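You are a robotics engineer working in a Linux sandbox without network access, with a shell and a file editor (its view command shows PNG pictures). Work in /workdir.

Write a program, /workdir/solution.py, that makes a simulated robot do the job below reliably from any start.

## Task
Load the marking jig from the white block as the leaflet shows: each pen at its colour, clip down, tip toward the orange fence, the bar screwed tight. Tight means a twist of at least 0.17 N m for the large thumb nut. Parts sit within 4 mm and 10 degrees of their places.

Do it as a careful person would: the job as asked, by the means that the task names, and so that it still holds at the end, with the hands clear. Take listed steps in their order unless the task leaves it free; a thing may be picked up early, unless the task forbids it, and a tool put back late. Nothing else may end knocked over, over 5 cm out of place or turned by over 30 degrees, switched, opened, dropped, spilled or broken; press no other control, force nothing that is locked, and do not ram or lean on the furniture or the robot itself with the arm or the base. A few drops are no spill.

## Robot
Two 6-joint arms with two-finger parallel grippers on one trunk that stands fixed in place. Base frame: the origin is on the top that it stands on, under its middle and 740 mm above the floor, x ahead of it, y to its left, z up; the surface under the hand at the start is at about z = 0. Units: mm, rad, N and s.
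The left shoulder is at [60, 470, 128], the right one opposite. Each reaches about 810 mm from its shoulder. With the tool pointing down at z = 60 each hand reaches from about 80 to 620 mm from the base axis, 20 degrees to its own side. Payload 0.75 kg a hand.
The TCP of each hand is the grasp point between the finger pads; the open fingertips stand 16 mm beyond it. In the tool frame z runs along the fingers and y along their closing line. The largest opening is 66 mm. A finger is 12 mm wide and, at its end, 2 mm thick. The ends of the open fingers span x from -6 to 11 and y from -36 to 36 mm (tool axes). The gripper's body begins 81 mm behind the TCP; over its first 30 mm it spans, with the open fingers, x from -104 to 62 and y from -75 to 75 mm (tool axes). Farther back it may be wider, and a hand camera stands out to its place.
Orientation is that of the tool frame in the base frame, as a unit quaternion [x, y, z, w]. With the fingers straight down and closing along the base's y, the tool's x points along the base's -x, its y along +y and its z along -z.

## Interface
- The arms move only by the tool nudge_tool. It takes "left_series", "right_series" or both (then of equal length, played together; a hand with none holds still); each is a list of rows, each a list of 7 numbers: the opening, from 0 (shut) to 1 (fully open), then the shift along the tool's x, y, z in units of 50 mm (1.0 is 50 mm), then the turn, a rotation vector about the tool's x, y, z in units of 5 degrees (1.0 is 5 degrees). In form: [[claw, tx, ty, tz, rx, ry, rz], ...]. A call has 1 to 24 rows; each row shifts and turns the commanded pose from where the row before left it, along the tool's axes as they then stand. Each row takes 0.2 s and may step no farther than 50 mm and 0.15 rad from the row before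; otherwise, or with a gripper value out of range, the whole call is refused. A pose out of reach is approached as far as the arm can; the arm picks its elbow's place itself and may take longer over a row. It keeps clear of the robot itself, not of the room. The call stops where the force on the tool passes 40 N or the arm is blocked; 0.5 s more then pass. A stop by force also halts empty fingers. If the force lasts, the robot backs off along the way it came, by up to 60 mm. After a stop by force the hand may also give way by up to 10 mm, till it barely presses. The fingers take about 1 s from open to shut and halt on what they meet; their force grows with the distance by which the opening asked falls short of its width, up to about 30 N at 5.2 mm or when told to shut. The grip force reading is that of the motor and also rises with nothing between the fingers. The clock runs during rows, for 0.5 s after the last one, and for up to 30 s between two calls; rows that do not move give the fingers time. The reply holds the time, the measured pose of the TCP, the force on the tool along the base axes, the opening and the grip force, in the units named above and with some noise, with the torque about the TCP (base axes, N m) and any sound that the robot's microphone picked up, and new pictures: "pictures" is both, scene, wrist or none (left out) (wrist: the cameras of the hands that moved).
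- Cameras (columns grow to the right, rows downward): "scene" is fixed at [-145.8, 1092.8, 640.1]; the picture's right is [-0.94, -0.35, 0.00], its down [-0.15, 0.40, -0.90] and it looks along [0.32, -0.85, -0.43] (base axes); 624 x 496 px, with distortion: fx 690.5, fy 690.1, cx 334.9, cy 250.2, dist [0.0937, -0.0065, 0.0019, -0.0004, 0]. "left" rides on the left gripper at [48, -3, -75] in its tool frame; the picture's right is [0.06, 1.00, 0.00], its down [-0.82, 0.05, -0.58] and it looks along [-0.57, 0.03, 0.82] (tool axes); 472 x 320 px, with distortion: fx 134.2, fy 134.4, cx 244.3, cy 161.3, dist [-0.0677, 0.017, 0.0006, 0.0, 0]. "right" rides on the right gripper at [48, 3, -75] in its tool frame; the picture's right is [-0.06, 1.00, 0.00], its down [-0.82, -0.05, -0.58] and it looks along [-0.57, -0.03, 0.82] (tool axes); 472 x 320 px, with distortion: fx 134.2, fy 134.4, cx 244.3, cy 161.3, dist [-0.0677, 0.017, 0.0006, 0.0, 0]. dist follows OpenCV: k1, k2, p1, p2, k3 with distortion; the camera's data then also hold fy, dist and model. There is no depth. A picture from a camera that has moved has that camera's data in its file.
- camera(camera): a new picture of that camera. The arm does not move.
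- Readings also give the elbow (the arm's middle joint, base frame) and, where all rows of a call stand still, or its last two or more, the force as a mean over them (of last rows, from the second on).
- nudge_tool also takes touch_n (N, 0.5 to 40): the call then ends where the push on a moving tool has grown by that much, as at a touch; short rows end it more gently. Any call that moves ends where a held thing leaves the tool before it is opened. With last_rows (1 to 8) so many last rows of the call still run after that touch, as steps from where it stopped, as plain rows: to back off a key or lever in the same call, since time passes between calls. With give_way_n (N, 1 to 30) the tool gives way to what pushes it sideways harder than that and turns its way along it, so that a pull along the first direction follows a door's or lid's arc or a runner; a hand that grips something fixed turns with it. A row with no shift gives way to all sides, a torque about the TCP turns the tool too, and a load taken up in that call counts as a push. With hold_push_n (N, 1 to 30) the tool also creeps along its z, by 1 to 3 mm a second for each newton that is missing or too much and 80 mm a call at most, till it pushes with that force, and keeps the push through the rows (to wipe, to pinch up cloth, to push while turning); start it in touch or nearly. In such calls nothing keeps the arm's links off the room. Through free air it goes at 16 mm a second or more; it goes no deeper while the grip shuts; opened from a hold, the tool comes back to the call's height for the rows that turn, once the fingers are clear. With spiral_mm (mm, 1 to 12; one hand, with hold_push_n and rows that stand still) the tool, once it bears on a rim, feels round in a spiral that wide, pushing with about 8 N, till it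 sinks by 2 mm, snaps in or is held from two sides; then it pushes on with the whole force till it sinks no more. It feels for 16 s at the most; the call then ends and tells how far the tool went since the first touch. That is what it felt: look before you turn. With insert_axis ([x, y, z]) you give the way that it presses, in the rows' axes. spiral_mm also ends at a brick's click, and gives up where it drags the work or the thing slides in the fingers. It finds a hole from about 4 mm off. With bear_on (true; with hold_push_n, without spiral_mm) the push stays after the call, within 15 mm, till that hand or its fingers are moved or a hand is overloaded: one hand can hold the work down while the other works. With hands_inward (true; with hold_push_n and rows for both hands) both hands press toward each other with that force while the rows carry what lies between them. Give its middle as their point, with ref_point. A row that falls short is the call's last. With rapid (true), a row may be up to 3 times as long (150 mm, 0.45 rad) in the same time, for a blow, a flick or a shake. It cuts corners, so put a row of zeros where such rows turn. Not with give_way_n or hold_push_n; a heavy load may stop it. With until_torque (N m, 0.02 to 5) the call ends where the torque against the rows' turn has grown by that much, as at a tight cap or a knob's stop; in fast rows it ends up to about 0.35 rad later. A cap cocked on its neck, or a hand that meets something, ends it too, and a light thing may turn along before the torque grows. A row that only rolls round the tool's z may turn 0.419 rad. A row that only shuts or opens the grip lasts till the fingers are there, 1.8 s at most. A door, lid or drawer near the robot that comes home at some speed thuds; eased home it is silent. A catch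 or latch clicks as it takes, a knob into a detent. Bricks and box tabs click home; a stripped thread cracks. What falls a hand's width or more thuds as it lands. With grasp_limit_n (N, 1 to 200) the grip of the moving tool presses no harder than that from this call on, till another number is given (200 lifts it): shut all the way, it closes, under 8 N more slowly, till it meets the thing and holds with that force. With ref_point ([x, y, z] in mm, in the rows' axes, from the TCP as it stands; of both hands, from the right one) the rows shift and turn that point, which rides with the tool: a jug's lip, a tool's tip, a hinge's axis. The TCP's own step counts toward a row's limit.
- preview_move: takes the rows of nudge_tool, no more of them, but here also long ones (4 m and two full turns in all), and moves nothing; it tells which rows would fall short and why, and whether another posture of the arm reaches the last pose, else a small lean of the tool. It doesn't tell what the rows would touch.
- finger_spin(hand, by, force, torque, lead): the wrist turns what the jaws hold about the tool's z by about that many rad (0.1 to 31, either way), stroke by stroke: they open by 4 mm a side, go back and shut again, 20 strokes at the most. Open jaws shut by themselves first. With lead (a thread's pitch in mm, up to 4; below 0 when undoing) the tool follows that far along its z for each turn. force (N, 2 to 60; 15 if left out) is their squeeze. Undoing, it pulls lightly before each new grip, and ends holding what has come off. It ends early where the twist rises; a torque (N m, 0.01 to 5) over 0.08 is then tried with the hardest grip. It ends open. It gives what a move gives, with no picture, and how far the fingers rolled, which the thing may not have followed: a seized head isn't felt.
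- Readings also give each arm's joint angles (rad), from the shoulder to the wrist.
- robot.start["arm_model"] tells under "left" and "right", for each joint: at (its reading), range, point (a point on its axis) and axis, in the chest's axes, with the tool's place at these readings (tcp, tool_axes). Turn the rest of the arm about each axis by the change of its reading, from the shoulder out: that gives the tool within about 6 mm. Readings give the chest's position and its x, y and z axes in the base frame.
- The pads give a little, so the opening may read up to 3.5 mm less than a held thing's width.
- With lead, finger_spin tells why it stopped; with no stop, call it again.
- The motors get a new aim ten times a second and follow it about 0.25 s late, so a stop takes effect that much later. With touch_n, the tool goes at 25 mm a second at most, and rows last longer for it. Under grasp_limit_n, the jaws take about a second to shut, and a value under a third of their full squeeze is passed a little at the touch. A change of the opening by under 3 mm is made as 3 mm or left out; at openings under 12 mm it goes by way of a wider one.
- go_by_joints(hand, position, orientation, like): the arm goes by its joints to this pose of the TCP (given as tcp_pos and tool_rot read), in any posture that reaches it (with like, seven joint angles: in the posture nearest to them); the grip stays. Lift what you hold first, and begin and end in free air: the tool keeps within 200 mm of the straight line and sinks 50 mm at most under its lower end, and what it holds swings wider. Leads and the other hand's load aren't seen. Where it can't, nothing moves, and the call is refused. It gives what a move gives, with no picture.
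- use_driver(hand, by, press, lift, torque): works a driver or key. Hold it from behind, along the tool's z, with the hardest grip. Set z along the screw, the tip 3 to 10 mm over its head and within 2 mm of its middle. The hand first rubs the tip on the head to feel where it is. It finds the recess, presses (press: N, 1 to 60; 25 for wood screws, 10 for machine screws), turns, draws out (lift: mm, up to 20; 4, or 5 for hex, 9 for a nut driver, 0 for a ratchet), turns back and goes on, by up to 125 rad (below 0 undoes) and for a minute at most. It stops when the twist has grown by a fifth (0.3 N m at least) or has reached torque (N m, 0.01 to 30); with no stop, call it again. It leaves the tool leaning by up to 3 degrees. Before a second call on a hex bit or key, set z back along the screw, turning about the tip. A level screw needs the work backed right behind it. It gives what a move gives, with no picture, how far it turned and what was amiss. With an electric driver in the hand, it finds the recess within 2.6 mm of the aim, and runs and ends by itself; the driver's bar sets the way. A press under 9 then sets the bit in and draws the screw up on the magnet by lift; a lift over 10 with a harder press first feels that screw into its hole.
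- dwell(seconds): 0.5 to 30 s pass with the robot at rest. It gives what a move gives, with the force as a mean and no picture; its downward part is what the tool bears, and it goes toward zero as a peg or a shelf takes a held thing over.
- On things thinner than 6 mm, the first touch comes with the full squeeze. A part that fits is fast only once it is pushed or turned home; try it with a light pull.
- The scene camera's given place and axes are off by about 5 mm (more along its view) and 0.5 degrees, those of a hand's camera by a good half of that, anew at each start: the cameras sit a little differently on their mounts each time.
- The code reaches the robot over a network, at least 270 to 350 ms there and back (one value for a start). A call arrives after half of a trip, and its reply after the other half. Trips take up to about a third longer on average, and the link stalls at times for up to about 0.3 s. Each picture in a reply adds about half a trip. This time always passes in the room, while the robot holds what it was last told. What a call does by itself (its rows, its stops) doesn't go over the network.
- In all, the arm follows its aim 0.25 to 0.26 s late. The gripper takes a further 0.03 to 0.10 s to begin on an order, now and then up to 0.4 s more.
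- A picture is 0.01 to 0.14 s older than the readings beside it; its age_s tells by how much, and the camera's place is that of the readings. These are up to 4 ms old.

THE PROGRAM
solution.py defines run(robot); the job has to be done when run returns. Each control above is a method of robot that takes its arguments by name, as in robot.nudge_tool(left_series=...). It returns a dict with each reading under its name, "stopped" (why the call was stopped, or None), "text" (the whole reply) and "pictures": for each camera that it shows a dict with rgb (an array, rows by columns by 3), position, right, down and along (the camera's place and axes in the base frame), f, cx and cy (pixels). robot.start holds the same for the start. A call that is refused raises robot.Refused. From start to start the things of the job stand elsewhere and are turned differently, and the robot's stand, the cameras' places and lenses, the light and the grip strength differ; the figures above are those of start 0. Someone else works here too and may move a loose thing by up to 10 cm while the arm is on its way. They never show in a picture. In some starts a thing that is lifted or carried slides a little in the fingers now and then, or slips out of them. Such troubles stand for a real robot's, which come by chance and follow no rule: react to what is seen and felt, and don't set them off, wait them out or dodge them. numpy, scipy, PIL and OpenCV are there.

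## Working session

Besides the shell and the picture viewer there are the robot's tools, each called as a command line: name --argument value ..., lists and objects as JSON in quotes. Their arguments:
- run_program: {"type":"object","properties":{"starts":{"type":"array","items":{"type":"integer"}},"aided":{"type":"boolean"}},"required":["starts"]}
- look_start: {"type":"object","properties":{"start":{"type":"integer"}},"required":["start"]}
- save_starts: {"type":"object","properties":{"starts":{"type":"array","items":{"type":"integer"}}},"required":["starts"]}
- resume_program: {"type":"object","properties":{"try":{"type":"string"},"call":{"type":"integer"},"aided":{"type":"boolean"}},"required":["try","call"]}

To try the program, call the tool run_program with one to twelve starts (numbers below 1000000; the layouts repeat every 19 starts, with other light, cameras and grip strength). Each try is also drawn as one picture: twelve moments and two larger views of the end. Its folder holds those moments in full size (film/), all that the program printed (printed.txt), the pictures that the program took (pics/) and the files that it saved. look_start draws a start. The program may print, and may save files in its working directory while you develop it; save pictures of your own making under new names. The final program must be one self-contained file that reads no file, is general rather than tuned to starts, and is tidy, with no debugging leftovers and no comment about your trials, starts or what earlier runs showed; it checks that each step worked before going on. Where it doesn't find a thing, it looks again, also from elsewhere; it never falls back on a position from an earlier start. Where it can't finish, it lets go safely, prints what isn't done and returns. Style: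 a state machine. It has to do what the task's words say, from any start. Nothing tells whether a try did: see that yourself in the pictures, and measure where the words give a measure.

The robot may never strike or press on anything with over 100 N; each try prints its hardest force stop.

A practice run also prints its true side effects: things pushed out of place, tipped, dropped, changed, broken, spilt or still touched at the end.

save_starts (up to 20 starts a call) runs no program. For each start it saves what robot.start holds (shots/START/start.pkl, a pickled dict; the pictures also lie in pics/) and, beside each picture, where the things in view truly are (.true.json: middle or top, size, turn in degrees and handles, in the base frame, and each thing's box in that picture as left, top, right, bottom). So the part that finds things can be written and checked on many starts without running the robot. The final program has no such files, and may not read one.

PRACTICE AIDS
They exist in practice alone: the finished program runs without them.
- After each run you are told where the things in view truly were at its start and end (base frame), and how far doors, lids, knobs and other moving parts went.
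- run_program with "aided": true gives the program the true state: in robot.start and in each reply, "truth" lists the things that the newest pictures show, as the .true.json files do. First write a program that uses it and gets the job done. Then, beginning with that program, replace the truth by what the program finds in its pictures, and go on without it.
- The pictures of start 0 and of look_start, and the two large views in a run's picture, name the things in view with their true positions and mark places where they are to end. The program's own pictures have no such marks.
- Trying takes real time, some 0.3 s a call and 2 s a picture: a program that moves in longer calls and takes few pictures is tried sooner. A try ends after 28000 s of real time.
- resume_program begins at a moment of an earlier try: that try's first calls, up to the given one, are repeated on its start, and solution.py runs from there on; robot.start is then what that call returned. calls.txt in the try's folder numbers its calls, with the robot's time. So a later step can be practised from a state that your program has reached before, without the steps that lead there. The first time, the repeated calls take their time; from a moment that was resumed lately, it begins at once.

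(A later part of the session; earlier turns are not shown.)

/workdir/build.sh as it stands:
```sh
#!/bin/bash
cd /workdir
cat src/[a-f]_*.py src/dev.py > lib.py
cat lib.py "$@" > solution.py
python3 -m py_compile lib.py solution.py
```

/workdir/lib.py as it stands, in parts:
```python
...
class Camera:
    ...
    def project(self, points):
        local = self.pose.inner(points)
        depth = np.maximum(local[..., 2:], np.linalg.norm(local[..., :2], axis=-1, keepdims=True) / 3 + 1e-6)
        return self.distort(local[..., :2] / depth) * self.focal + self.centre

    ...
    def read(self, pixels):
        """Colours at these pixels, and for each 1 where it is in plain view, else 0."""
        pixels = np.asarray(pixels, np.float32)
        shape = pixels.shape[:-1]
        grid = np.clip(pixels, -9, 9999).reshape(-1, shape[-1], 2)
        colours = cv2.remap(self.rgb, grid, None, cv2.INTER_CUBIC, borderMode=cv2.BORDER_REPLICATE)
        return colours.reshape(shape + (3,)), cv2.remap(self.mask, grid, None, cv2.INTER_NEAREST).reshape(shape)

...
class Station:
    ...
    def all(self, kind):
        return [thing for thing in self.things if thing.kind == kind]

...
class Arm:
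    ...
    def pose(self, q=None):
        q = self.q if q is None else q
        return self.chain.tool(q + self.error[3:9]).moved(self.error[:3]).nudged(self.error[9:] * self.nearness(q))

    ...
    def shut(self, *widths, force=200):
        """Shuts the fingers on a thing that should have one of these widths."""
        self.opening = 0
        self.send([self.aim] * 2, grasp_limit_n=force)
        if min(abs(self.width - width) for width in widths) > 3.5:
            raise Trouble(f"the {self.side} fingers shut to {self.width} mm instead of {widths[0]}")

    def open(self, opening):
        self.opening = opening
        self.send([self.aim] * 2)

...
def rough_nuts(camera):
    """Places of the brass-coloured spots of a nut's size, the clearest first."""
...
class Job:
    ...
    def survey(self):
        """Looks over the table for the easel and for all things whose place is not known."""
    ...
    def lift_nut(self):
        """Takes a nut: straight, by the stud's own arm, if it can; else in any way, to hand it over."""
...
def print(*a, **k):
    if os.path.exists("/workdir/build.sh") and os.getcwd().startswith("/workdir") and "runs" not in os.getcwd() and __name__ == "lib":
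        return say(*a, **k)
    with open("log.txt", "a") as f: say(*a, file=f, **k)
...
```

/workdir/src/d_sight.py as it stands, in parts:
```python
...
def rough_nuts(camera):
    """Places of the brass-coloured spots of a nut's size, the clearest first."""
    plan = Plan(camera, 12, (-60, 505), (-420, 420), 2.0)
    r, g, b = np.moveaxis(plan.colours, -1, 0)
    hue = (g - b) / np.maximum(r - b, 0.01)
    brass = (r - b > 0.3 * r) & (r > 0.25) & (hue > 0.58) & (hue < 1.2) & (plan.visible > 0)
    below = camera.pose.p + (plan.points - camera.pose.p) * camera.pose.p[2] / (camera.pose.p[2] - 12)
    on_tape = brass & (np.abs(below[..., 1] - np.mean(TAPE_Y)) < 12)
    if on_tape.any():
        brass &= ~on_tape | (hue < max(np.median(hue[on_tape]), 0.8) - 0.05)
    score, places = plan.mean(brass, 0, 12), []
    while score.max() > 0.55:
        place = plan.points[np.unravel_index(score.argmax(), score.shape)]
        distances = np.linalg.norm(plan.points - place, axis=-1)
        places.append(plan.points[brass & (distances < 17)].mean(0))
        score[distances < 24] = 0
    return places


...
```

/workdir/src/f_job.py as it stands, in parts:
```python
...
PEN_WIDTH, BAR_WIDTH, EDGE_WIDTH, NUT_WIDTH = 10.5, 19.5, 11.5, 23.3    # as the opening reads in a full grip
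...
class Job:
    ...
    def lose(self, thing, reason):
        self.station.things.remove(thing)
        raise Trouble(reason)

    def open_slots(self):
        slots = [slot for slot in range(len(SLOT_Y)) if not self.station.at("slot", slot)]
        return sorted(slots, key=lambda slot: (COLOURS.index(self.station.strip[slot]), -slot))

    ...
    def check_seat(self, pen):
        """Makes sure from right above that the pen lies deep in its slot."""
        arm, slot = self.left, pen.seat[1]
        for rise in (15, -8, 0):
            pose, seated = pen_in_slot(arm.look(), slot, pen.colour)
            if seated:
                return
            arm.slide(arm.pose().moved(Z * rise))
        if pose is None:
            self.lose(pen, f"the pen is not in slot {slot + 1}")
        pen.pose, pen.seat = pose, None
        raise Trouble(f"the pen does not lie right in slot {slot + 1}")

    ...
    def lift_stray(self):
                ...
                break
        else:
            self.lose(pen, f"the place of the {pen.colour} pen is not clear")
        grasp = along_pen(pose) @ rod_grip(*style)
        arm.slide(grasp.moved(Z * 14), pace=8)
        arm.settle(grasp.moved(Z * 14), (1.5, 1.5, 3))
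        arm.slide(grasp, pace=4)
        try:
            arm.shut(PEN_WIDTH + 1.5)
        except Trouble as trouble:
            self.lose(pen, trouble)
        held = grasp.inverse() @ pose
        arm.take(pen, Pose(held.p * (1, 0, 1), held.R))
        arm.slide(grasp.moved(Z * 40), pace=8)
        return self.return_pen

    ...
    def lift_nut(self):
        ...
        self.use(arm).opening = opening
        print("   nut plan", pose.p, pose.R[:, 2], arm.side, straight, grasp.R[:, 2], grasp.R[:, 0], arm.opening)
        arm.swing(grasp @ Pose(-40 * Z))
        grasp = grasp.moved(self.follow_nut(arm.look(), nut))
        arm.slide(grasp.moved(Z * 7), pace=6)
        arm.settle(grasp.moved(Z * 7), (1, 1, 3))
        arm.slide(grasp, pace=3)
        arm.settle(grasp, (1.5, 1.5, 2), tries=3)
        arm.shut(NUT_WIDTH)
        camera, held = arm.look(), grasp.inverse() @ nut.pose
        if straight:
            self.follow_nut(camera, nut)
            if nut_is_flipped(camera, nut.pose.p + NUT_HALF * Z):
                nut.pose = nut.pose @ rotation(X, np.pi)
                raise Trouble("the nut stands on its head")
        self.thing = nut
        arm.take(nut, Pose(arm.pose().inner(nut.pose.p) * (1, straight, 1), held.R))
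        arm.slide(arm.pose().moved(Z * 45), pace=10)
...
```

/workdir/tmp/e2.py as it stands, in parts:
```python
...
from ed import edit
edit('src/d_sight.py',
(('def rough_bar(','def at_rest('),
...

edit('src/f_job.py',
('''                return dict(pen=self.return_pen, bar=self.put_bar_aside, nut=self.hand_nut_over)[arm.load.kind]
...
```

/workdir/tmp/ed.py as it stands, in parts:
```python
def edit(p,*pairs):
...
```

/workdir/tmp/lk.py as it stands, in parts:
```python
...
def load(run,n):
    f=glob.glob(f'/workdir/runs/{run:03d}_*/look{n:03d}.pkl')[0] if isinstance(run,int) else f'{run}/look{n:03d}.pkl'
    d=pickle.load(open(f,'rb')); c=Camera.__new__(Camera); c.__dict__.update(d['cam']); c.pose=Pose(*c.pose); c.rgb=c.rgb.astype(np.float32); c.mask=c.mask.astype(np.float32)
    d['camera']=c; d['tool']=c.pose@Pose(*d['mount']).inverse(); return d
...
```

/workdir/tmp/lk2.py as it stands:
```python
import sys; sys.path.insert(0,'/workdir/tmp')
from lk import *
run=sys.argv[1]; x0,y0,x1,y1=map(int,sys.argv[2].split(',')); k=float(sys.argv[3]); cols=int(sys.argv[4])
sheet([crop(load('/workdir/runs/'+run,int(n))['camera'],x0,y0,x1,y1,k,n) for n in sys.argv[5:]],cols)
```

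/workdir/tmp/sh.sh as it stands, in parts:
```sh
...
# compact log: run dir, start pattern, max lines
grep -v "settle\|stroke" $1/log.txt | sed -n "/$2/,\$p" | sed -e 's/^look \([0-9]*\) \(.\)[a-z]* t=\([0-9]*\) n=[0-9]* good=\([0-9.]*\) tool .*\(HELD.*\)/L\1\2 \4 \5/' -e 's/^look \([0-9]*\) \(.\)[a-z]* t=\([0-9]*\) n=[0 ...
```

View /workdir/tmp/a.png

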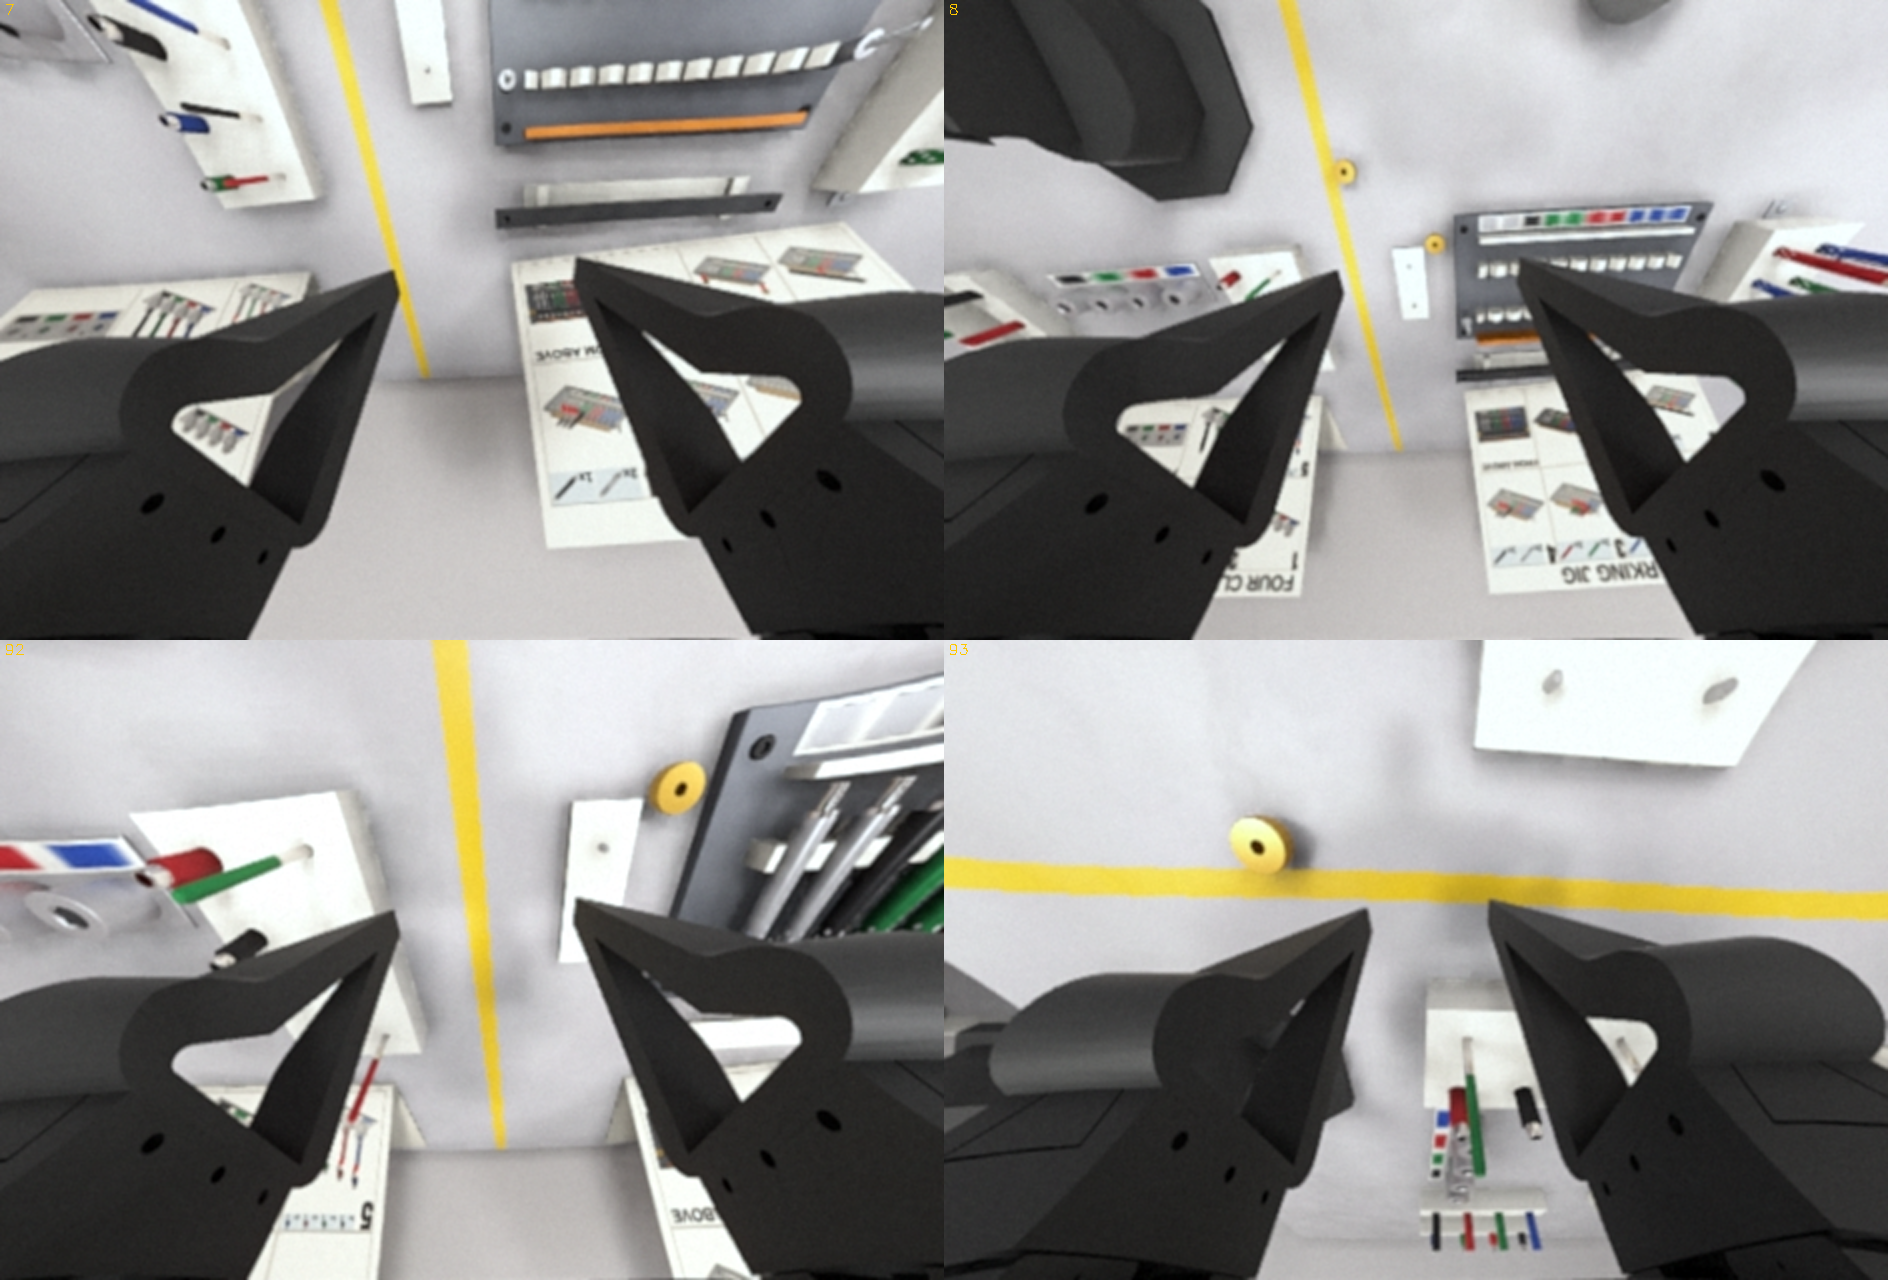

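```bash
cd /workdir; cat > tmp/t1.py <<'E'
import sys; sys.path.insert(0,'/workdir/tmp')
from lk import *
for n in (7,8,9,10,92,94,96):
    c=load('/workdir/runs/035_start101',n)['camera']
    print(n,c.pose.p.round(),[p.round() for p in rough_nuts(c)])
E
python3 tmp/t1.py; python3 tmp/lk2.py 035_start101 0,0,472,320 2 2 9 10; grep -h "survey \[" runs/035*/log.txt runs/021*/log.txt | sed 's/array//g; s/  */ /g' | cut -c1-220
```

```text
7 [ 398. -164.  338.] []
8 [ 131. -182.  342.] [array([ 242., -184.,   12.]), array([ 153., -278.,   12.])]
9 [130.  99. 340.] [array([ 154., -280.,   12.]), array([ 232., -286.,   12.]), array([ 242., -184.,   12.])]
10 [355. 116. 332.] [array([ 474., -285.,   12.]), array([ 496., -286.,   12.])]
92 [ 232. -284.  178.] [array([ 241., -184.,   12.])]
94 [ 230. -294.  183.] [array([ 241., -185.,   12.])]
96 [ 237. -297.  182.] [array([ 241., -185.,   12.])]
 survey [('nut', ([ 452., -192., 8.])), ('nut', ([158., 30., 8.])), ('bar', ([405., 54., 35.]))] [480.75 57. -0.02]
 survey [('nut', ([ 242., -184., 8.])), ('nut', ([ 153., -278., 8.])), ('nut', ([ 232., -286., 8.])), ('nut', ([ 475., -285., 8.])), ('bar', ([467., -4., 21.]))] [505.46 62.56 0.58]
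 survey [('nut', ([ 202., -178., 8.])), ('nut', ([168., -69., 8.])), ('bar', ([448., -37., 21.]))] [494.33 57.38 0.1 ]
 survey [('nut', ([192., -94., 8.])), ('nut', ([ 118., -291., 8.])), ('bar', ([448., 48., 19.]))] [515.83 25.98 -3.83]
 survey [('nut', ([ 309., -293., 8.])), ('nut', ([ 137., -274., 8.])), ('bar', ([441., -26., 14.]))] [507.26 37.31 0.56]
 survey [('nut', ([ 126., -124., 8.]))] [509.05 36.39 -3.42]
 survey [('nut', ([ 422., -194., 8.])), ('nut', ([ 336., -180., 8.])), ('bar', ([460., -1., 21.]))] [501.79 85.9 0.48]
 survey [('nut', ([159., -78., 8.])), ('nut', ([ 192., -200., 8.])), ('bar', ([461., -1., 21.]))] [486.24 25.76 -0.02]
 survey [('nut', ([ 445., -254., 8.])), ('nut', ([ 206., -260., 8.])), ('bar', ([454., -5., 21.]))] [506.04 24.16 0.02]
 survey [('nut', ([ 78., -149., 8.]))] [506.9 19.93 -4.52]
 survey [('nut', ([ 231., -283., 8.])), ('nut', ([ 417., -150., 8.])), ('bar', ([460., -1., 21.]))] [485.55 15.03 -0.02]
 survey [('nut', ([196., -15., 8.])), ('nut', ([ 95., -158., 8.])), ('bar', ([461., 0., 21.]))] [510.34 56.52 0.02]
 survey [('nut', ([ 308., -218., 8.])), ('nut', ([ 113., -116., 8.])), ('bar', ([460., -1., 21.]))] [490.68 71.59 -0.01]
 survey [('nut', ([ 49., -47., 8.]))] [494.47 72.53 -4.25]
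 survey [('nut', ([ 209., -255., 8.])), ('nut', ([ 239., -306., 8.])), ('bar', ([ 453., -139., 19.]))] [494.58 138.67 1.04]
 survey [('bar', ([460., 0., 21.])), ('nut', ([196., -15., 8.])), ('nut', ([ 95., -157., 8.]))] [509.79 53.4 0.3 ]
 survey [('bar', ([426., 18., 14.])), ('nut', ([ 452., -192., 8.])), ('nut', ([157., 30., 8.]))] [483.09 -7.57 0.53]
 survey [('bar', ([467., -4., 21.])), ('nut', ([ 242., -184., 8.])), ('nut', ([ 153., -278., 8.]))] [505.58 62.53 0.38]
 survey [('bar', ([428., 18., 14.])), ('nut', ([ 405., -282., 8.])), ('nut', ([ 234., -273., 8.]))] [497.35 21.97 0. ]
 survey [('bar', ([ 495., -113., 6.])), ('nut', ([108., 41., 8.])), ('nut', ([423., 50., 8.]))] [516.6 30.06 0.03]
 survey [('bar', ([ 479., -112., 21.])), ('nut', ([ 66., -87., 8.])), ('nut', ([154., 38., 8.]))] [515.12 29.49 0.48]
 survey [('bar', ([448., 48., 19.])), ('nut', ([ 118., -291., 8.])), ('nut', ([192., -94., 8.]))] [514.64 25.89 0.46]
 survey [('bar', ([454., -5., 21.])), ('nut', ([ 445., -254., 8.])), ('nut', ([ 206., -260., 8.]))] [507.59 15.3 -2.89]
```

View /workdir/tmp/a.png

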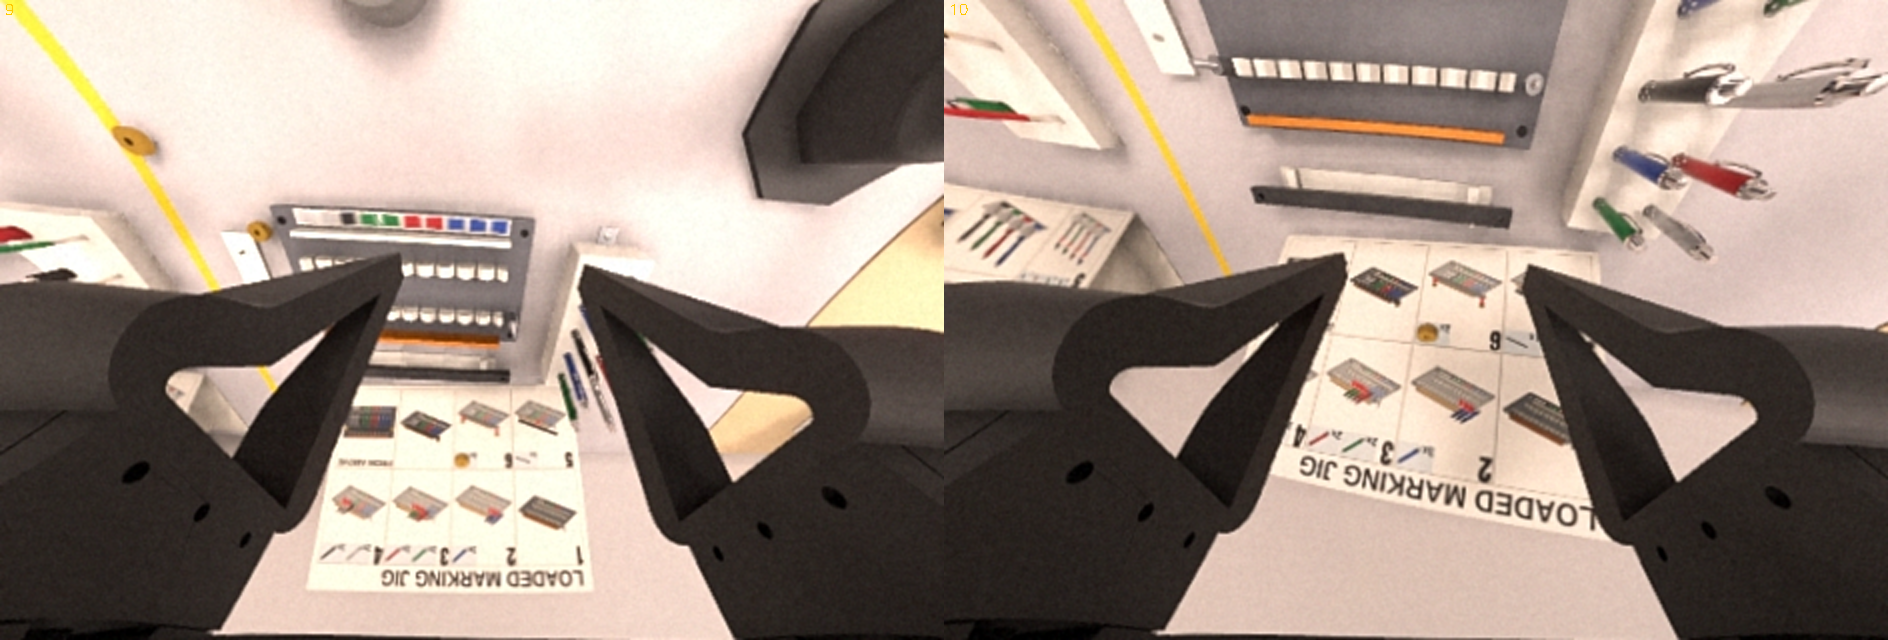

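```bash
cd /workdir; for s in 97 98; do grep -v "settle\|stroke" runs/035_start$s/log.txt | grep -B12 -A22 "does not lie right" | sed -e 's/^look \([0-9]*\) \(.\)[a-z]* t=\([0-9]*\) n=[0-9]* good=\([0-9.]*\) tool .*\(HELD.*\)/L\1\2 \4 \5/' -e 's/^look \([0-9]*\) \(.\)[a-z]* t=\([0-9]*\) n=[0-9]* good=\([0-9.]*\) tool.*/L\1\2 \4/' -e 's/ calls [0-9]* cpu [0-9]*//' -e 's/  */ /g' | cut -c1-130 | tr '\n' '|' | sed 's/|==/\n==/g'; echo; echo; done; for s in 91 97; do grep -v "settle\|stroke" runs/035_start$s/log.txt | grep -B9 -A2 "has slid in" | sed -e 's/^look \([0-9]*\) \(.\)[a-z]* t=\([0-9]*\) n=[0-9]* good=\([0-9.]*\) tool .*\(HELD.*\)/L\1\2 \4 \5/' -e 's/  */ /g' | cut -c1-130; echo; done; grep -c SOUND runs/035*/log.txt; grep -h "STOP" runs/035*/log.txt | grep -v torque | head
```

```text
L22l 0.84
== lay_pen t 192.1 1|L23l 0.89 HELD pen [-1.27 -1.13 1.56] tilt 90 yaw -90.0| hold [0.05 0. 0.53] 0.8 0.72|L24l 0.91 HELD pen [-0.75 -1.41 2.6 ] tilt 90 yaw -90.0| hold [ 0.09 -0. 0.39] 0.6 0.84|L25l 0.90| seat 1 [ 1.52 -1.36 2.88 -0.01 0.3 2.96] 0.75 blue blue|L26l 0.89| seat 1 [ 1.71 -1.68 3.05 -0.01 0.41 2.3 ] 0.79 blue blue|L27l 0.89| seat 1 [ 1.77 -1.67 2.59 -0.01 0.53 2.64] 0.78 blue blue|lay_pen: the pen does not lie right in slot 2
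== recover t 225.5 1
== lift_stray t 239.8 1| stray plan left [1. 0. 0.52 0. 0.5 ] 20|L28l 0.90| pen blue [np.float64(0.76), np.float64(0.74)] [314.4 89.28 30.65] [ 1. 0.05 -0.05] blue
== return_pen t 260.6 1|L29l 0.88 HELD pen [-0.78 -1.14 0.19] tilt 87 yaw -84.0| hold [ 0.04 -0. -1.09] 0.5 0.75|L30l 0.80 HELD pen [-1.95 -1.01 1.12] tilt 0 yaw 54.0| hold [-0.52 -0. -1.3 ] 1.6 0.8
== turn_pen t 295.3 1|L31l 0.95|L32l 0.96| top 5 237 0.84 0.08 [ 2.25 -3.5 134. ] 0.98|L33l 0.94| top 5 269 0.64 0.03 [ -0.5 0.75 134. ] 0.98
== lift_pen t 327.5 1|L34l 0.77|L35l 0.76
== lay_pen t 345.7 1|L36l 0.88 HELD pen [-1.16 0.8 3.83] tilt 89 yaw -80.0| hold [ 0.57 -0. 1.58] 0.0 0.84|

L44l 0.65
== lay_pen t 400.5 3|L45l 0.86 HELD pen [-2.3 1.1 2.23] tilt 89 yaw 88.0| hold [ 0.21 -0. 0.89] -0.7 0.77|L46l 0.84 HELD pen [-0.9 1.11 2.8 ] tilt 90 yaw 90.0| hold [-0.43 -0. 0.64] 0.9 0.75|L47l 0.86| seat 3 [ 1.58 1.92 2.62 0.04 1.97 -2.27] 0.79 red red|L48l 0.87| seat 3 [ 1.71 1.82 2.41 0.04 2.1 -2.24] 0.81 red red|L49l 0.87| seat 3 [ 1.78 1.68 2.5 0.04 2.06 -2.2 ] 0.78 red red|lay_pen: the pen does not lie right in slot 4
== recover t 428.3 3
== lift_stray t 441.6 3| stray plan left [1. 0. 0.52 0. 0.5 ] 26.0|L50l 0.85| pen red [np.float64(0.78), np.float64(0.74)] [316.03 40.81 31.65] [ 0.98 -0.04 -0.17] red| stray plan left [1. 0. 0.52 0. 0.5 ] 26.0|L51l 0.84| pen red [np.float64(0.75), np.float64(0.68)] [315.4 40.94 29.38] [ 0.99 -0.04 -0.14] red
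== return_pen t 464.3 3|L52l 0.83 HELD pen [-0.75 0.46 -2.65] tilt 88 yaw 83.0| hold [-0.04 -0. -4.18] 6.7 0.74|L53l 0.71 HELD pen [-0.15 0.79 1.91] tilt 0 yaw 107.0| hold [0.16 0. 0.29] -0.2 0.86
== turn_pen t 493.6 3|L54l 0.87| top 8 277 0.6 0.04 [ 0. 0.25 134. ] 0.98|L55l 0.89| top 8 272 0.5 0.03 [ 0.75 0. 134. ] 0.97
== lift_pen t 523.9 3|L56l 0.60|L57l 0.58
== lay_pen t 539.9 3|

 rim 1.0
== set_nut t 1026.3 calls 479 cpu 93 
L105l 0.87 HELD nut [-0.32 0.12 2.75] tilt 3 yaw 45.0
 hole in hand [-0.96 -0.22 -0. ]
L106l 0.92 HELD nut [-0.39 -0.39 2.37] tilt 4 yaw 45.0
 hole in hand [-0.91 -0.33 -0. ]
 nut on [-0.28 0.13 2.4 ]
L107l 0.92 HELD nut [-0.2 -0.13 1.91] tilt 0 yaw 45.0
 hole in hand [-1.2 -0.22 0. ]
set_nut: the nut has slid in the fingers
== recover t 1037.4 calls 486 cpu 95 
== hand_nut_over t 1040.8 calls 487 cpu 95 

 rim 0.96
== set_nut t 1052.8 calls 473 cpu 107 
L112r 0.74 HELD nut [ 0.43 -0.53 0.43] tilt 0 yaw -145.0
 hole in hand [-0.09 0.04 -0. ]
L113r 0.80 HELD nut [-0.1 0.07 0.58] tilt 0 yaw -145.0
 hole in hand [0. 0. 0.]
 nut on [1.6 0.87 7.87]
L114r 0.81 HELD nut [-1.17 -0.37 0.22] tilt 4 yaw -140.0
 hole in hand [ 1.38 -0.16 0. ]
set_nut: the nut has slid in the fingers
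== recover t 1074.8 calls 488 cpu 108 
== hand_nut_over t 1078.1 calls 489 cpu 108 

runs/035_start100/log.txt:0
runs/035_start101/log.txt:0
runs/035_start102/log.txt:0
runs/035_start91/log.txt:0
runs/035_start92/log.txt:0
runs/035_start93/log.txt:0
runs/035_start94/log.txt:0
runs/035_start95/log.txt:0
runs/035_start96/log.txt:0
runs/035_start97/log.txt:0
runs/035_start98/log.txt:0
runs/035_start99/log.txt:0
```

```bash
cd /workdir; cat src/e_grips.py
```

```text
# ----------------------------------------------------------------------------- ways to hold things

DOWN = Pose.from_axes((0, 0, 0), -X, -Z).R
PAD = np.array([3.5, 0, 10])        # the point between the fingertips that holds the bar
PEN_OPENING = 26.0
BAR_RISE = 3.5                      # how far that point stays above the bar's middle in a deep grip
BAR_BALANCE = 50.0                  # held farther than this from its middle, the bar cannot be lifted level
NUT_DEPTH, SCREW_DEPTH = 11.5, 13.0     # how far the TCP stays above a nut's middle, to lift it and to turn it


def over(place, z, front, point=1.5 * X):
    """Pose of the tool pointing down at this height, with its x at this heading and this point of it over the place."""
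    return Pose.from_axes(place + Z * z, heading(front), -Z) @ Pose(-point * (1, 1, 0))


def pen_grip(roll):
    """Pose in the tool frame of a pen that is held from the side, with its clip away from the hand."""
    pen = Pose.from_axes(PAD, Z, np.array([np.cos(30 * DEG), 0, np.sin(30 * DEG)]))
    return pen @ Pose(6 * Z) @ rotation(Z, roll)


def rod_grip(way, shift, slant, lean, rise):
    """Pose of the tool in the frame of a rod (y along it): shifted and slanted along the rod, and leaning across it."""
    axes = Pose.from_axes((0, 0, 0), way * Y, way * Y * np.sin(slant) - Z * np.cos(slant))
    return Pose((0, shift, rise)) @ rotation(Y, lean) @ axes @ Pose(-PAD)


def squared_grip(way, shift, slant, _, rise):
    """The same grip once the fingers have rolled a flat-sided rod to their lean."""
    return rod_grip(way, shift, slant, 0, rise)


def roomy(obstacles, opening, pose, room=0.3, berth=0):
    """Whether the hand has this much room at this pose, and its body a berth on top of that."""
    points = hand_points(opening)
    return (obstacles.clearance(pose.outer(points)) > room + np.interp(points[:, 2], (-70, 0), (berth, 0))).all()


def free_spots(obstacles, outline):
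    """Places on the table between the robot and the jig where there is room for these points."""
    spots = [np.array([x, y, 0.0]) for x in (135, 160) for y in range(-200, 201, 20)]
    return [spot for spot in spots if obstacles.clearance(spot + outline + 8 * Z).min() > 6]


def slot_roll(arm, slot):
    """How far the hand has to lean about a pen to reach this slot with it."""
    for roll in np.array([0, 5, 10, 15, 20]) * DEG:
        place = lying(slot) @ pen_grip(roll).inverse()
        if arm.ease(place, place.moved(Z * 50)) > 0.08:
            break
    return roll


def slot_view(arm, slot):
    """Pose of the tool from which its camera looks down on a pen in this slot."""
    return lying(slot).moved(Z * 40) @ pen_grip(slot_roll(arm, slot)).inverse()


def plan_pen(arm, pen, slot):
    """The grip that gets this pen from its hole into the slot, and the heading that its clip needs for it."""
    obstacles, hole, roll = arm.obstacles(but=pen), pen.seat[1], slot_roll(arm, slot)
    options = []
    for offset in np.array([0, -10, 10, -20, 20, -30]) * DEG:
        way = (90 if hole < 5 else 270) * DEG + offset
        grasp = standing(hole, way) @ pen_grip(0).inverse()
        poses = [grasp, grasp.moved(Z * 55), grasp @ Pose(-35 * Z)]
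        if all(roomy(obstacles, PEN_OPENING, pose, 2) for pose in poses):
            options.append((min(arm.ease(*poses), 0.12), -abs(offset), way))
    if not options or max(options)[0] < 0.02:
        raise Trouble(f"no grip for the pen in hole {hole}")
    return pen_grip(roll), max(options)[2] - roll


def bar_seat(pose):
    """Pose on the studs of a bar that lies this way round."""
    return Pose(BAR_SEAT) @ rotation(Z, 0 if pose.R[1, 1] > 0 else np.pi)


def plan_bar(arms, bar):
    """The arm, the grip and the opening that take the bar: if possible deep and near its middle; None if there are none."""
    seat, options = bar_seat(bar.pose), []
    for arm in arms:
        obstacles, away = arm.obstacles(but=bar), arm.chain.sign * seat.R[1, 1]
        for shift, slant, lean, rise, opening in itertools.product(
                (0, -12, 12, -24, 24, -36, 36, -100, 100, -148, 148), (30, 20, 10, 40), (0, -7, 7, -14, 14, -21, 21),
                (BAR_RISE, 8), (36, 30)):
            cost = abs(shift) / 8 + abs(slant - 30) / 10 + abs(lean) / 7 + (36 - opening) / 6 + rise
            options.append((cost, arm, obstacles, (away, shift, slant * DEG, lean * DEG, rise), opening))
    for _, arm, obstacles, style, opening in sorted(options, key=lambda option: option[0]):
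        grasp, place = along_bar(bar.pose) @ rod_grip(*style), seat @ squared_grip(*style)
        poses = [grasp, grasp.moved(Z * 70)]
        if abs(style[1]) < BAR_BALANCE:
            poses += [place, place.moved(Z * 50)]
        if (arm.ease(*poses) > 0.08 and roomy(obstacles, opening, grasp)
                and roomy(obstacles, opening + 4, grasp.moved(Z * 8))):
            return arm, style, opening
    return None


def plan_drag(arm):
    """The step across the bar that takes it, held by an end, to where it has most room."""
    obstacles, pose = arm.obstacles(), arm.pose()
    bar = pose @ arm.held
    line = bar.outer(np.arange(-160, 161, 10)[:, None] * Y + 8 * Z)
    steps = [unit(bar.R[:, 0] * (1, 1, 0)) * length + 2 * Z for length in (36, -36, 24, -24, 12, -12)]
    steps = [step for step in steps if arm.ease(pose.moved(step)) > 0.02 and roomy(obstacles, 30, pose.moved(step + Z * 6))]
    if not steps:
        raise Trouble("no room to drag the bar")
    return max(steps, key=lambda step: sum(np.minimum(obstacles.clearance(line + share * step), 12).mean() for share in (0.4, 0.7, 1)))


def plan_bar_aside(arm):
    """Where the held bar is laid, and the tool's pose for it; held on edge, it is leant to fall flat where there is room."""
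    obstacles, bar, edgeways = arm.obstacles(), arm.pose() @ arm.held, arm.width < 16
    outline = np.array([(x, y, 0) for x in (-22, 0, 22) for y in range(-160, 161, 20)])
    spots = [BAR_REST] + sorted(free_spots(obstacles, outline), key=lambda spot: (-spot[0], abs(spot[1] - bar.p[1])))
    options = list(itertools.product(spots, np.array([45, -45, 39, -39]) * DEG)) if edgeways else []
    for spot, lean in options + [(spot, 0) for spot in spots]:
        flat = Pose(spot + Z * BAR_HALF, bar_seat(bar).R)
        leant = Pose(flat.p - 12 * np.sign(lean) * X) @ rotation(Y, lean) @ Pose((0, 0, 0), flat.R)
        pose = (leant @ ON_EDGE if edgeways else leant) @ arm.held.inverse()
        pose = pose.moved(Z * (spot[2] + 1 - pose.outer(arm.carried()[0].corners)[:, 2].min()))
        if arm.ease(pose, pose.moved(Z * 30), pose @ Pose(-25 * Z)) > 0.03 and roomy(obstacles, arm.width + 6, pose):
            return flat, pose
    raise Trouble("no place to lay the bar down")


def plan_nut(own, other, nut):
    """The arm, pose and opening that take the nut, and whether that grip is straight enough to screw it on."""
    axis, options = nut.pose.R[:, 2], []
    fronts = [heading(a) for a in np.arange(0, 360, 15) * DEG] if abs(axis[2]) > 0.7 else [axis, -axis]
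    styles = [(own, True, 0, NUT_DEPTH)] if axis[2] > 0.9 else []
    styles += itertools.product((own, other), [False], range(-45, 46, 15), (NUT_DEPTH, 14))
    for (arm, straight, tilt, depth), front in itertools.product(styles, fronts):
        axes = Pose.from_axes(nut.pose.p, front, -Z) @ rotation(Y, tilt * DEG)
        pose = axes @ Pose((0 if straight else -3, 0, -depth))
        ease = arm.ease(pose, pose @ Pose(-40 * Z))
        cost = np.arccos(np.clip(-axis @ axes.R[:, 2], -1, 1)) / (15 * DEG) + depth / 3 + 0.2 * front[0] - 10 * straight
        if ease > 0.06:
            options += [(cost - 2 * min(ease, 0.4) - opening / 10, arm, pose, opening, straight) for opening in (44, 36, 32)]
    obstacles = {arm: arm.obstacles(but=nut) for arm in (own, other)}
    for _, arm, pose, opening, straight in sorted(options, key=lambda option: option[0]):
        if roomy(obstacles[arm], opening, pose) and roomy(obstacles[arm], opening + 5, pose.moved(Z * 3)):
            return arm, pose, opening, straight
    raise Trouble(f"no grip for the nut at {nut.pose.p.round()}")


def plan_handover(giver, taker):
    """Where the giver sets its nut down so that the taker can take it: the tool's pose, and the nut's afterwards."""
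    obstacles, corners = giver.obstacles(), np.vstack([prism.corners for prism in giver.carried()])
    spots = free_spots(obstacles, 34 * np.array([X, -X, Y, -Y, 0 * X]))
    options, here = [], giver.pose().p
    for spot, angle, tilt in itertools.product(spots, np.arange(0, 360, 30) * DEG, range(-50, 51, 10)):
        axes = Pose.from_axes(spot, heading(angle), -Z) @ rotation(Y, tilt * DEG)
        lean = np.arccos(np.clip((axes @ giver.held).R[2, 2], -1, 1)) / DEG
        cost = min(lean, 60 + abs(lean - 90))
        if lean < 22 or abs(lean - 90) < 22:
            pose = axes @ Pose(-giver.held.p)
            pose = pose.moved(Z * (0.5 - pose.outer(corners)[:, 2].min()))
            options.append((cost + 0.1 * abs(tilt) + 0.02 * np.linalg.norm(spot - here), spot, pose, lean < 22))
    reach = {tuple(spot): taker.ease(Pose(spot + 19 * Z, DOWN), Pose(spot + 60 * Z, DOWN)) for spot in spots}
    options = [(cost - 40 * min(giver.ease(pose), reach[tuple(spot)], 0.4), spot, pose, stands)
               for cost, spot, pose, stands in options]
    for _, spot, pose, stands in sorted(options, key=lambda option: option[0]):
        if min(giver.ease(pose, pose.moved(Z * 40)), reach[tuple(spot)]) > 0.06 and roomy(obstacles, 40, pose, 0):
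            return pose, upright(spot) if stands else Pose(spot + 12.5 * Z, (pose @ giver.held).R)
    raise Trouble("no place to set the nut down")


def plan_stray(arms, pen):
    """The arm, grip and opening that take a stray pen, if possible so that it can be stood in the block; or None."""
    options = []
    for arm, way, shift, slant, lean in itertools.product(arms, (1, -1), (0, 12, -16, 28, -34, 44), (30, 5, -25, 45),
                                                          (0, -15, 15, -30, 30, -45, 45)):
        handy = arm.side == "left" and way > 0 and slant >= 30 and abs(shift) < 20
        options.append((abs(shift) / 12 + abs(slant - 20) / 15 + abs(lean) / 12 - 8 * handy, arm, (way, shift, slant * DEG, lean * DEG)))
    obstacles = {arm: arm.obstacles(but=pen) for arm in arms}
    for _, arm, style in sorted(options, key=lambda option: option[0]):
        grasp = along_pen(pen.pose) @ rod_grip(*style, 0)
        if arm.ease(grasp, grasp.moved(Z * 40)) < 0.05:
            continue
        for rise, opening in itertools.product((0.5, 2.5, 4.5), (PEN_OPENING, 20)):
            if all(roomy(obstacles[arm], opening, grasp.moved(Z * (rise + above)), 0, 8) for above in (0, 6, 20, 40)):
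                return arm, (*style, rise), opening
    return None


def plan_aside(giver, taker):
    """Where on the table the giver lays its pen so that the taker can take it handily: the tool's pose there."""
    obstacles, options = giver.obstacles(), []
    held = Pose.from_axes(giver.held.p, Z, giver.held.R[:, 2])
    for angle in np.arange(0, 360, 30) * DEG:
        outline = [heading(angle) * along + heading(angle + np.pi / 2) * across for along in range(-80, 81, 20) for across in (-25, 0, 25)]
        for spot in free_spots(obstacles, np.array(outline)):
            pen = Pose.from_axes(spot + Z * (PEN_RADIUS + 3), -Z, heading(angle))
            pose, grasp = pen @ held.inverse(), along_pen(pen) @ rod_grip(1, 0, 30 * DEG, 0, 0)
            ease = giver.ease(pose, pose.moved(Z * 40))
            if ease > 0.05:
                options.append((min(ease, 0.2) + np.clip(taker.ease(grasp, grasp.moved(Z * 40)), -0.3, 0.4), pose, grasp))
    for _, pose, grasp in sorted(options, key=lambda option: -option[0]):
        if roomy(obstacles, PEN_OPENING, pose, -2, 12) and roomy(obstacles, PEN_OPENING, grasp, -2, 12):
            return pose
    raise Trouble("no place to lay the pen down")


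def plan_return(arm):
    """The pose in which the held pen can be stood in a free hole, and that hole; None if there is none."""
    obstacles, held = arm.obstacles(), Pose.from_axes(arm.held.p, Z, arm.held.R[:, 2])
    for hole in reversed(arm.station.free_holes()):
        for way in (270 if hole >= 5 else 70) * DEG + np.array([0, -10, 10, -20, 20]) * DEG:
            pose = (standing(hole, way) @ held.inverse()).moved(Z * 15)
            poses = [pose, pose.moved(Z * 40), pose @ Pose(-35 * Z)]
            if arm.ease(*poses) > 0.02 and all(roomy(obstacles, PEN_OPENING, pose, 2, 4) for pose in poses):
                return Pose(HOLES[hole] + Z * PEN_STANDING_Z, (pose @ arm.held).R), hole
    return None
```

```bash
cd /workdir; cat tmp/ed.py; python3 - <<'E'
import sys; sys.path.insert(0,'/workdir/tmp')
from ed import edit
edit('src/d_sight.py',("""    if on_tape.any():
        brass &= ~on_tape | (hue < max(np.median(hue[on_tape]), 0.8) - 0.05)
""","""    for row in np.flatnonzero(on_tape.any(1)):      # brass is redder than the tape next to it
        about = np.s_[max(row - 22, 0):row + 23]
        brass[row] &= ~on_tape[row] | (hue[row] < max(np.median(hue[about][on_tape[about]]), 0.8) - 0.05)
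"""))
E
./build.sh; cat > tmp/t2.py <<'E'
import sys; sys.path.insert(0,'/workdir/tmp')
from lk import *
import importlib.util, re
spec=importlib.util.spec_from_file_location('oldlib','/workdir/tmp/oldlib.py'); old=importlib.util.module_from_spec(spec); spec.loader.exec_module(old)
res={'old':[0,0,0],'new':[0,0,0]}
for d in sorted(glob.glob('/workdir/runs/0[123]*_start*')):
    try: txt=open(d+'/log.txt').read()
    except: continue
    ns=[]
    for m in re.finditer(r'== survey.*?(?=\n==)',txt,re.S): ns+=[int(x) for x in re.findall(r'look (\d+) ',m.group(0))]
    for m in re.finditer(r'== lift_nut.*?look (\d+) ',txt,re.S): ns.append(int(m.group(1)))
    for n in ns:
        try: D=load(d,n)
        except Exception as e: continue
        c=D['camera']; T=[np.array(t['centre']) for t in D['truth'] if 'nut' in t['name']]
        if not D['truth']: continue
        known=[p for k,p,R,col,seat in D['things'] if k=='nut' and seat]
        out={}
        for name,f in (('old',old.rough_nuts),('new',rough_nuts)):
            P=f(c)
            hit=[t for t in T if t[2]<30 and any(np.linalg.norm((p-t)[:2])<20 for p in P)]
            fp=[p for p in P if all(np.linalg.norm((p-t)[:2])>25 for t in T) and not any(np.linalg.norm(c.project(p)-c.project(t))<15 for t in T+known)]
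            res[name][0]+=len(hit); res[name][1]+=len(fp); out[name]=(len(hit),[p[:2].round() for p in fp])
        if out['old'][0]!=out['new'][0] or out['old'][1] or out['new'][1]: print(d[-12:],n,c.pose.p.round(),out,[t.round() for t in T])
print(res)
E
cat old/src_034/[a-f]_*.py > tmp/oldlib.py; time python3 tmp/t2.py 2>&1 | sed 's/array//g; s/  */ /g' | cut -c1-220 | tail -50
```

```text
def edit(p,*pairs):
    s=open(p).read()
    for a,b in pairs:
        if isinstance(a,tuple):
            i=s.index(a[0]); j=s.index(a[1],i) if a[1] else len(s); s=s[:i]+b+s[j:]
        else:
            assert s.count(a)==1,(p,a,s.count(a)); s=s.replace(a,b)
    open(p,'w').write(s)
/020_start58 121 [161. -60. 177.] {'old': (1, [([ 251., -284.])]), 'new': (1, [])} [([161., -59., 8.]), ([ 347., -147., 55.])]
/026_start88 8 [ 132. -184. 339.] {'old': (2, [([ 472., -296.]), ([ 496., -296.])]), 'new': (2, [])} [([ 65., -86., 8.]), ([154., 39., 8.])]
/030_start88 8 [ 132. -183. 338.] {'old': (2, [([ 478., -296.]), ([ 496., -296.]), ([ 455., -296.])]), 'new': (2, [])} [([ 65., -86., 8.]), ([154., 39., 8.])]
/030_start88 144 [ 163. -204. 341.] {'old': (0, [([ 490., -296.]), ([ 455., -296.])]), 'new': (0, [])} [([ 65., -86., 8.]), ([154., 39., 8.])]
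/030_start88 165 [ 166. -164. 341.] {'old': (0, [([ 497., -295.])]), 'new': (0, [])} [([ 65., -86., 8.]), ([154., 39., 8.])]
035_start101 9 [130. 99. 340.] {'old': (2, [([ 232., -286.])]), 'new': (2, [])} [([ 152., -278., 8.]), ([ 241., -184., 8.])]
035_start101 10 [355. 116. 332.] {'old': (0, [([ 474., -285.]), ([ 496., -286.])]), 'new': (0, [])} [([ 152., -278., 8.]), ([ 241., -184., 8.])]
/035_start96 102 [ 417. -149. 177.] {'old': (1, [([ 496., -290.])]), 'new': (1, [])} [([ 417., -150., 8.]), ([ 347., -147., 55.])]
{'old': [971, 13, 0], 'new': [971, 0, 0]}
real	2m27.983s
user	2m6.159s
sys	0m25.757s
```

```bash
cd /workdir; python3 - <<'E'
import sys; sys.path.insert(0,'/workdir/tmp')
from ed import edit
edit('src/f_job.py',
("""    def open_slots(self):""","""    def pinch(self, thing, width):
        \"\"\"Shuts the working hand on a loose thing; one that the fingers do not find is looked for anew.\"\"\"
        try:
            self.arm.shut(width)
        except Trouble as trouble:
            self.lose(thing, trouble)

    def open_slots(self):"""),
("""        try:
            arm.shut(PEN_WIDTH + 1.5)
        except Trouble as trouble:
            self.lose(pen, trouble)
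""","""        self.pinch(pen, PEN_WIDTH + 1.5)
"""),
("""        if pose is None:
            self.lose(nut, "the nut is not where it was seen")
""","""        if pose is None or not places and pose.R[2, 2] < 0.9:
            self.lose(nut, "the nut is not where it was seen")
"""),
("""        arm.shut(NUT_WIDTH)
        camera, held""","""        self.pinch(nut, NUT_WIDTH)
        camera, held"""),
)
E
./build.sh; sed -n 1,140p src/a_geometry.py
```

```text
"""Loads the marking jig: ten pens from the white block, then the clamp bar, then the two nuts.

All places are in the station frame, which is fixed to the jig: x runs from the colour strip to the
orange fence, y towards the white block, z up from the table. Each hand finds that frame with its
own camera by matching the edges of a solid model. Units are mm, rad, N and s.
"""
import contextlib
import copy
import itertools
from collections import Counter

import cv2
import numpy as np
from scipy.ndimage import gaussian_filter1d
from scipy.spatial.transform import Rotation

X, Y, Z = np.eye(3)
DEG = np.pi / 180


class Trouble(Exception):
    """A step did not work out."""


# ----------------------------------------------------------------------------- geometry

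def unit(v):
    v = np.asarray(v, float)
    return v / np.maximum(np.linalg.norm(v, axis=-1, keepdims=True), 1e-12)


def turn(vector):
    """Rotation matrix of a rotation vector."""
    return cv2.Rodrigues(np.asarray(vector, float))[0]


def heading(angle):
    return np.array([np.cos(angle), np.sin(angle), 0.0])


def wrap(angle, period=2 * np.pi):
    return (angle + period / 2) % period - period / 2


def spread(shift, angle):
    """Covariance of a pose from the deviations of its place (mm) and its turn (degrees)."""
    return np.diag(np.r_[np.ones(3) * shift, np.ones(3) * angle * DEG] ** 2)


class Pose:
    """A frame: its origin p and its axes, the columns of R."""

    def __init__(self, p, R=np.eye(3)):
        self.p = np.array(p, float)
        self.R = np.array(R, float)

    @staticmethod
    def from_axes(p, x, z):
        """The frame with this z axis whose x axis lies nearest to x."""
        z = unit(z)
        y = unit(np.cross(z, x))
        return Pose(p, np.array([np.cross(y, z), y, z]).T)

    def __matmul__(self, other):
        return Pose(self.p + self.R @ other.p, self.R @ other.R)

    def inverse(self):
        return Pose(-self.R.T @ self.p, self.R.T)

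    def outer(self, points):
        return np.asarray(points, float) @ self.R.T + self.p

    def inner(self, points):
        return (np.asarray(points, float) - self.p) @ self.R

    def moved(self, shift):
        return Pose(self.p + shift, self.R)

    def nudged(self, step):
        """Shifted by step[:3] and turned about its own origin by step[3:], in the outer axes."""
        return Pose(self.p + step[:3], turn(step[3:]) @ self.R)

    def minus(self, other):
        """The step that nudges the other pose onto this one."""
        return np.r_[self.p - other.p, Rotation.from_matrix(self.R @ other.R.T).as_rotvec()]


def rotation(axis, angle):
    return Pose((0, 0, 0), turn(axis * angle))


def rod_frame(middle, along):
    """The frame of a lying rod, with y along it and z upwards."""
    across = np.cross(along, Z)
    return Pose.from_axes(middle, across, np.cross(across, along))


class Camera:
    """One picture with its lens, its pose and a mask of the pixels that are not hidden."""

    def __init__(self, picture):
        u, _, v = np.linalg.svd(np.array([picture[k] for k in ("right", "down", "along")], float).T)
        self.pose = Pose(picture["position"], u @ v)
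        self.focal = np.array([picture["f"], picture["fy"]], float)
        self.centre = np.array([picture["cx"], picture["cy"]], float)
        self.dist = np.array(picture["dist"], float)
        self.rgb = np.asarray(picture["rgb"], np.float32)
        self.mask = np.ones(self.rgb.shape[:2], np.float32)

    def at(self, pose):
        other = copy.copy(self)
        other.pose = pose
        return other

    def distort(self, xy):
        k1, k2, p1, p2, k3 = self.dist
        x, y = xy[..., 0], xy[..., 1]
        r2 = x * x + y * y
        gain = 1 + r2 * (k1 + r2 * (k2 + r2 * k3))
        return np.stack([x * gain + 2 * p1 * x * y + p2 * (r2 + 2 * x * x),
                         y * gain + p1 * (r2 + 2 * y * y) + 2 * p2 * x * y], -1)

    def project(self, points):
        local = self.pose.inner(points)
        depth = np.maximum(local[..., 2:], np.linalg.norm(local[..., :2], axis=-1, keepdims=True) / 3 + 1e-6)
        return self.distort(local[..., :2] / depth) * self.focal + self.centre

    def rays(self, pixels):
        seen = (np.asarray(pixels, float) - self.centre) / self.focal
        xy = seen.copy()
        for _ in range(25):
            xy += 0.6 * (seen - self.distort(xy))
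        return unit(np.concatenate([xy, np.ones_like(xy[..., :1])], -1) @ self.pose.R.T)

    def read(self, pixels):
        """Colours at these pixels, and for each 1 where it is in plain view, else 0."""
        pixels = np.asarray(pixels, np.float32)
        shape = pixels.shape[:-1]
        grid = np.clip(pixels, -9, 9999).reshape(-1, shape[-1], 2)
        colours = cv2.remap(self.rgb, grid, None, cv2.INTER_CUBIC, borderMode=cv2.BORDER_REPLICATE)
```

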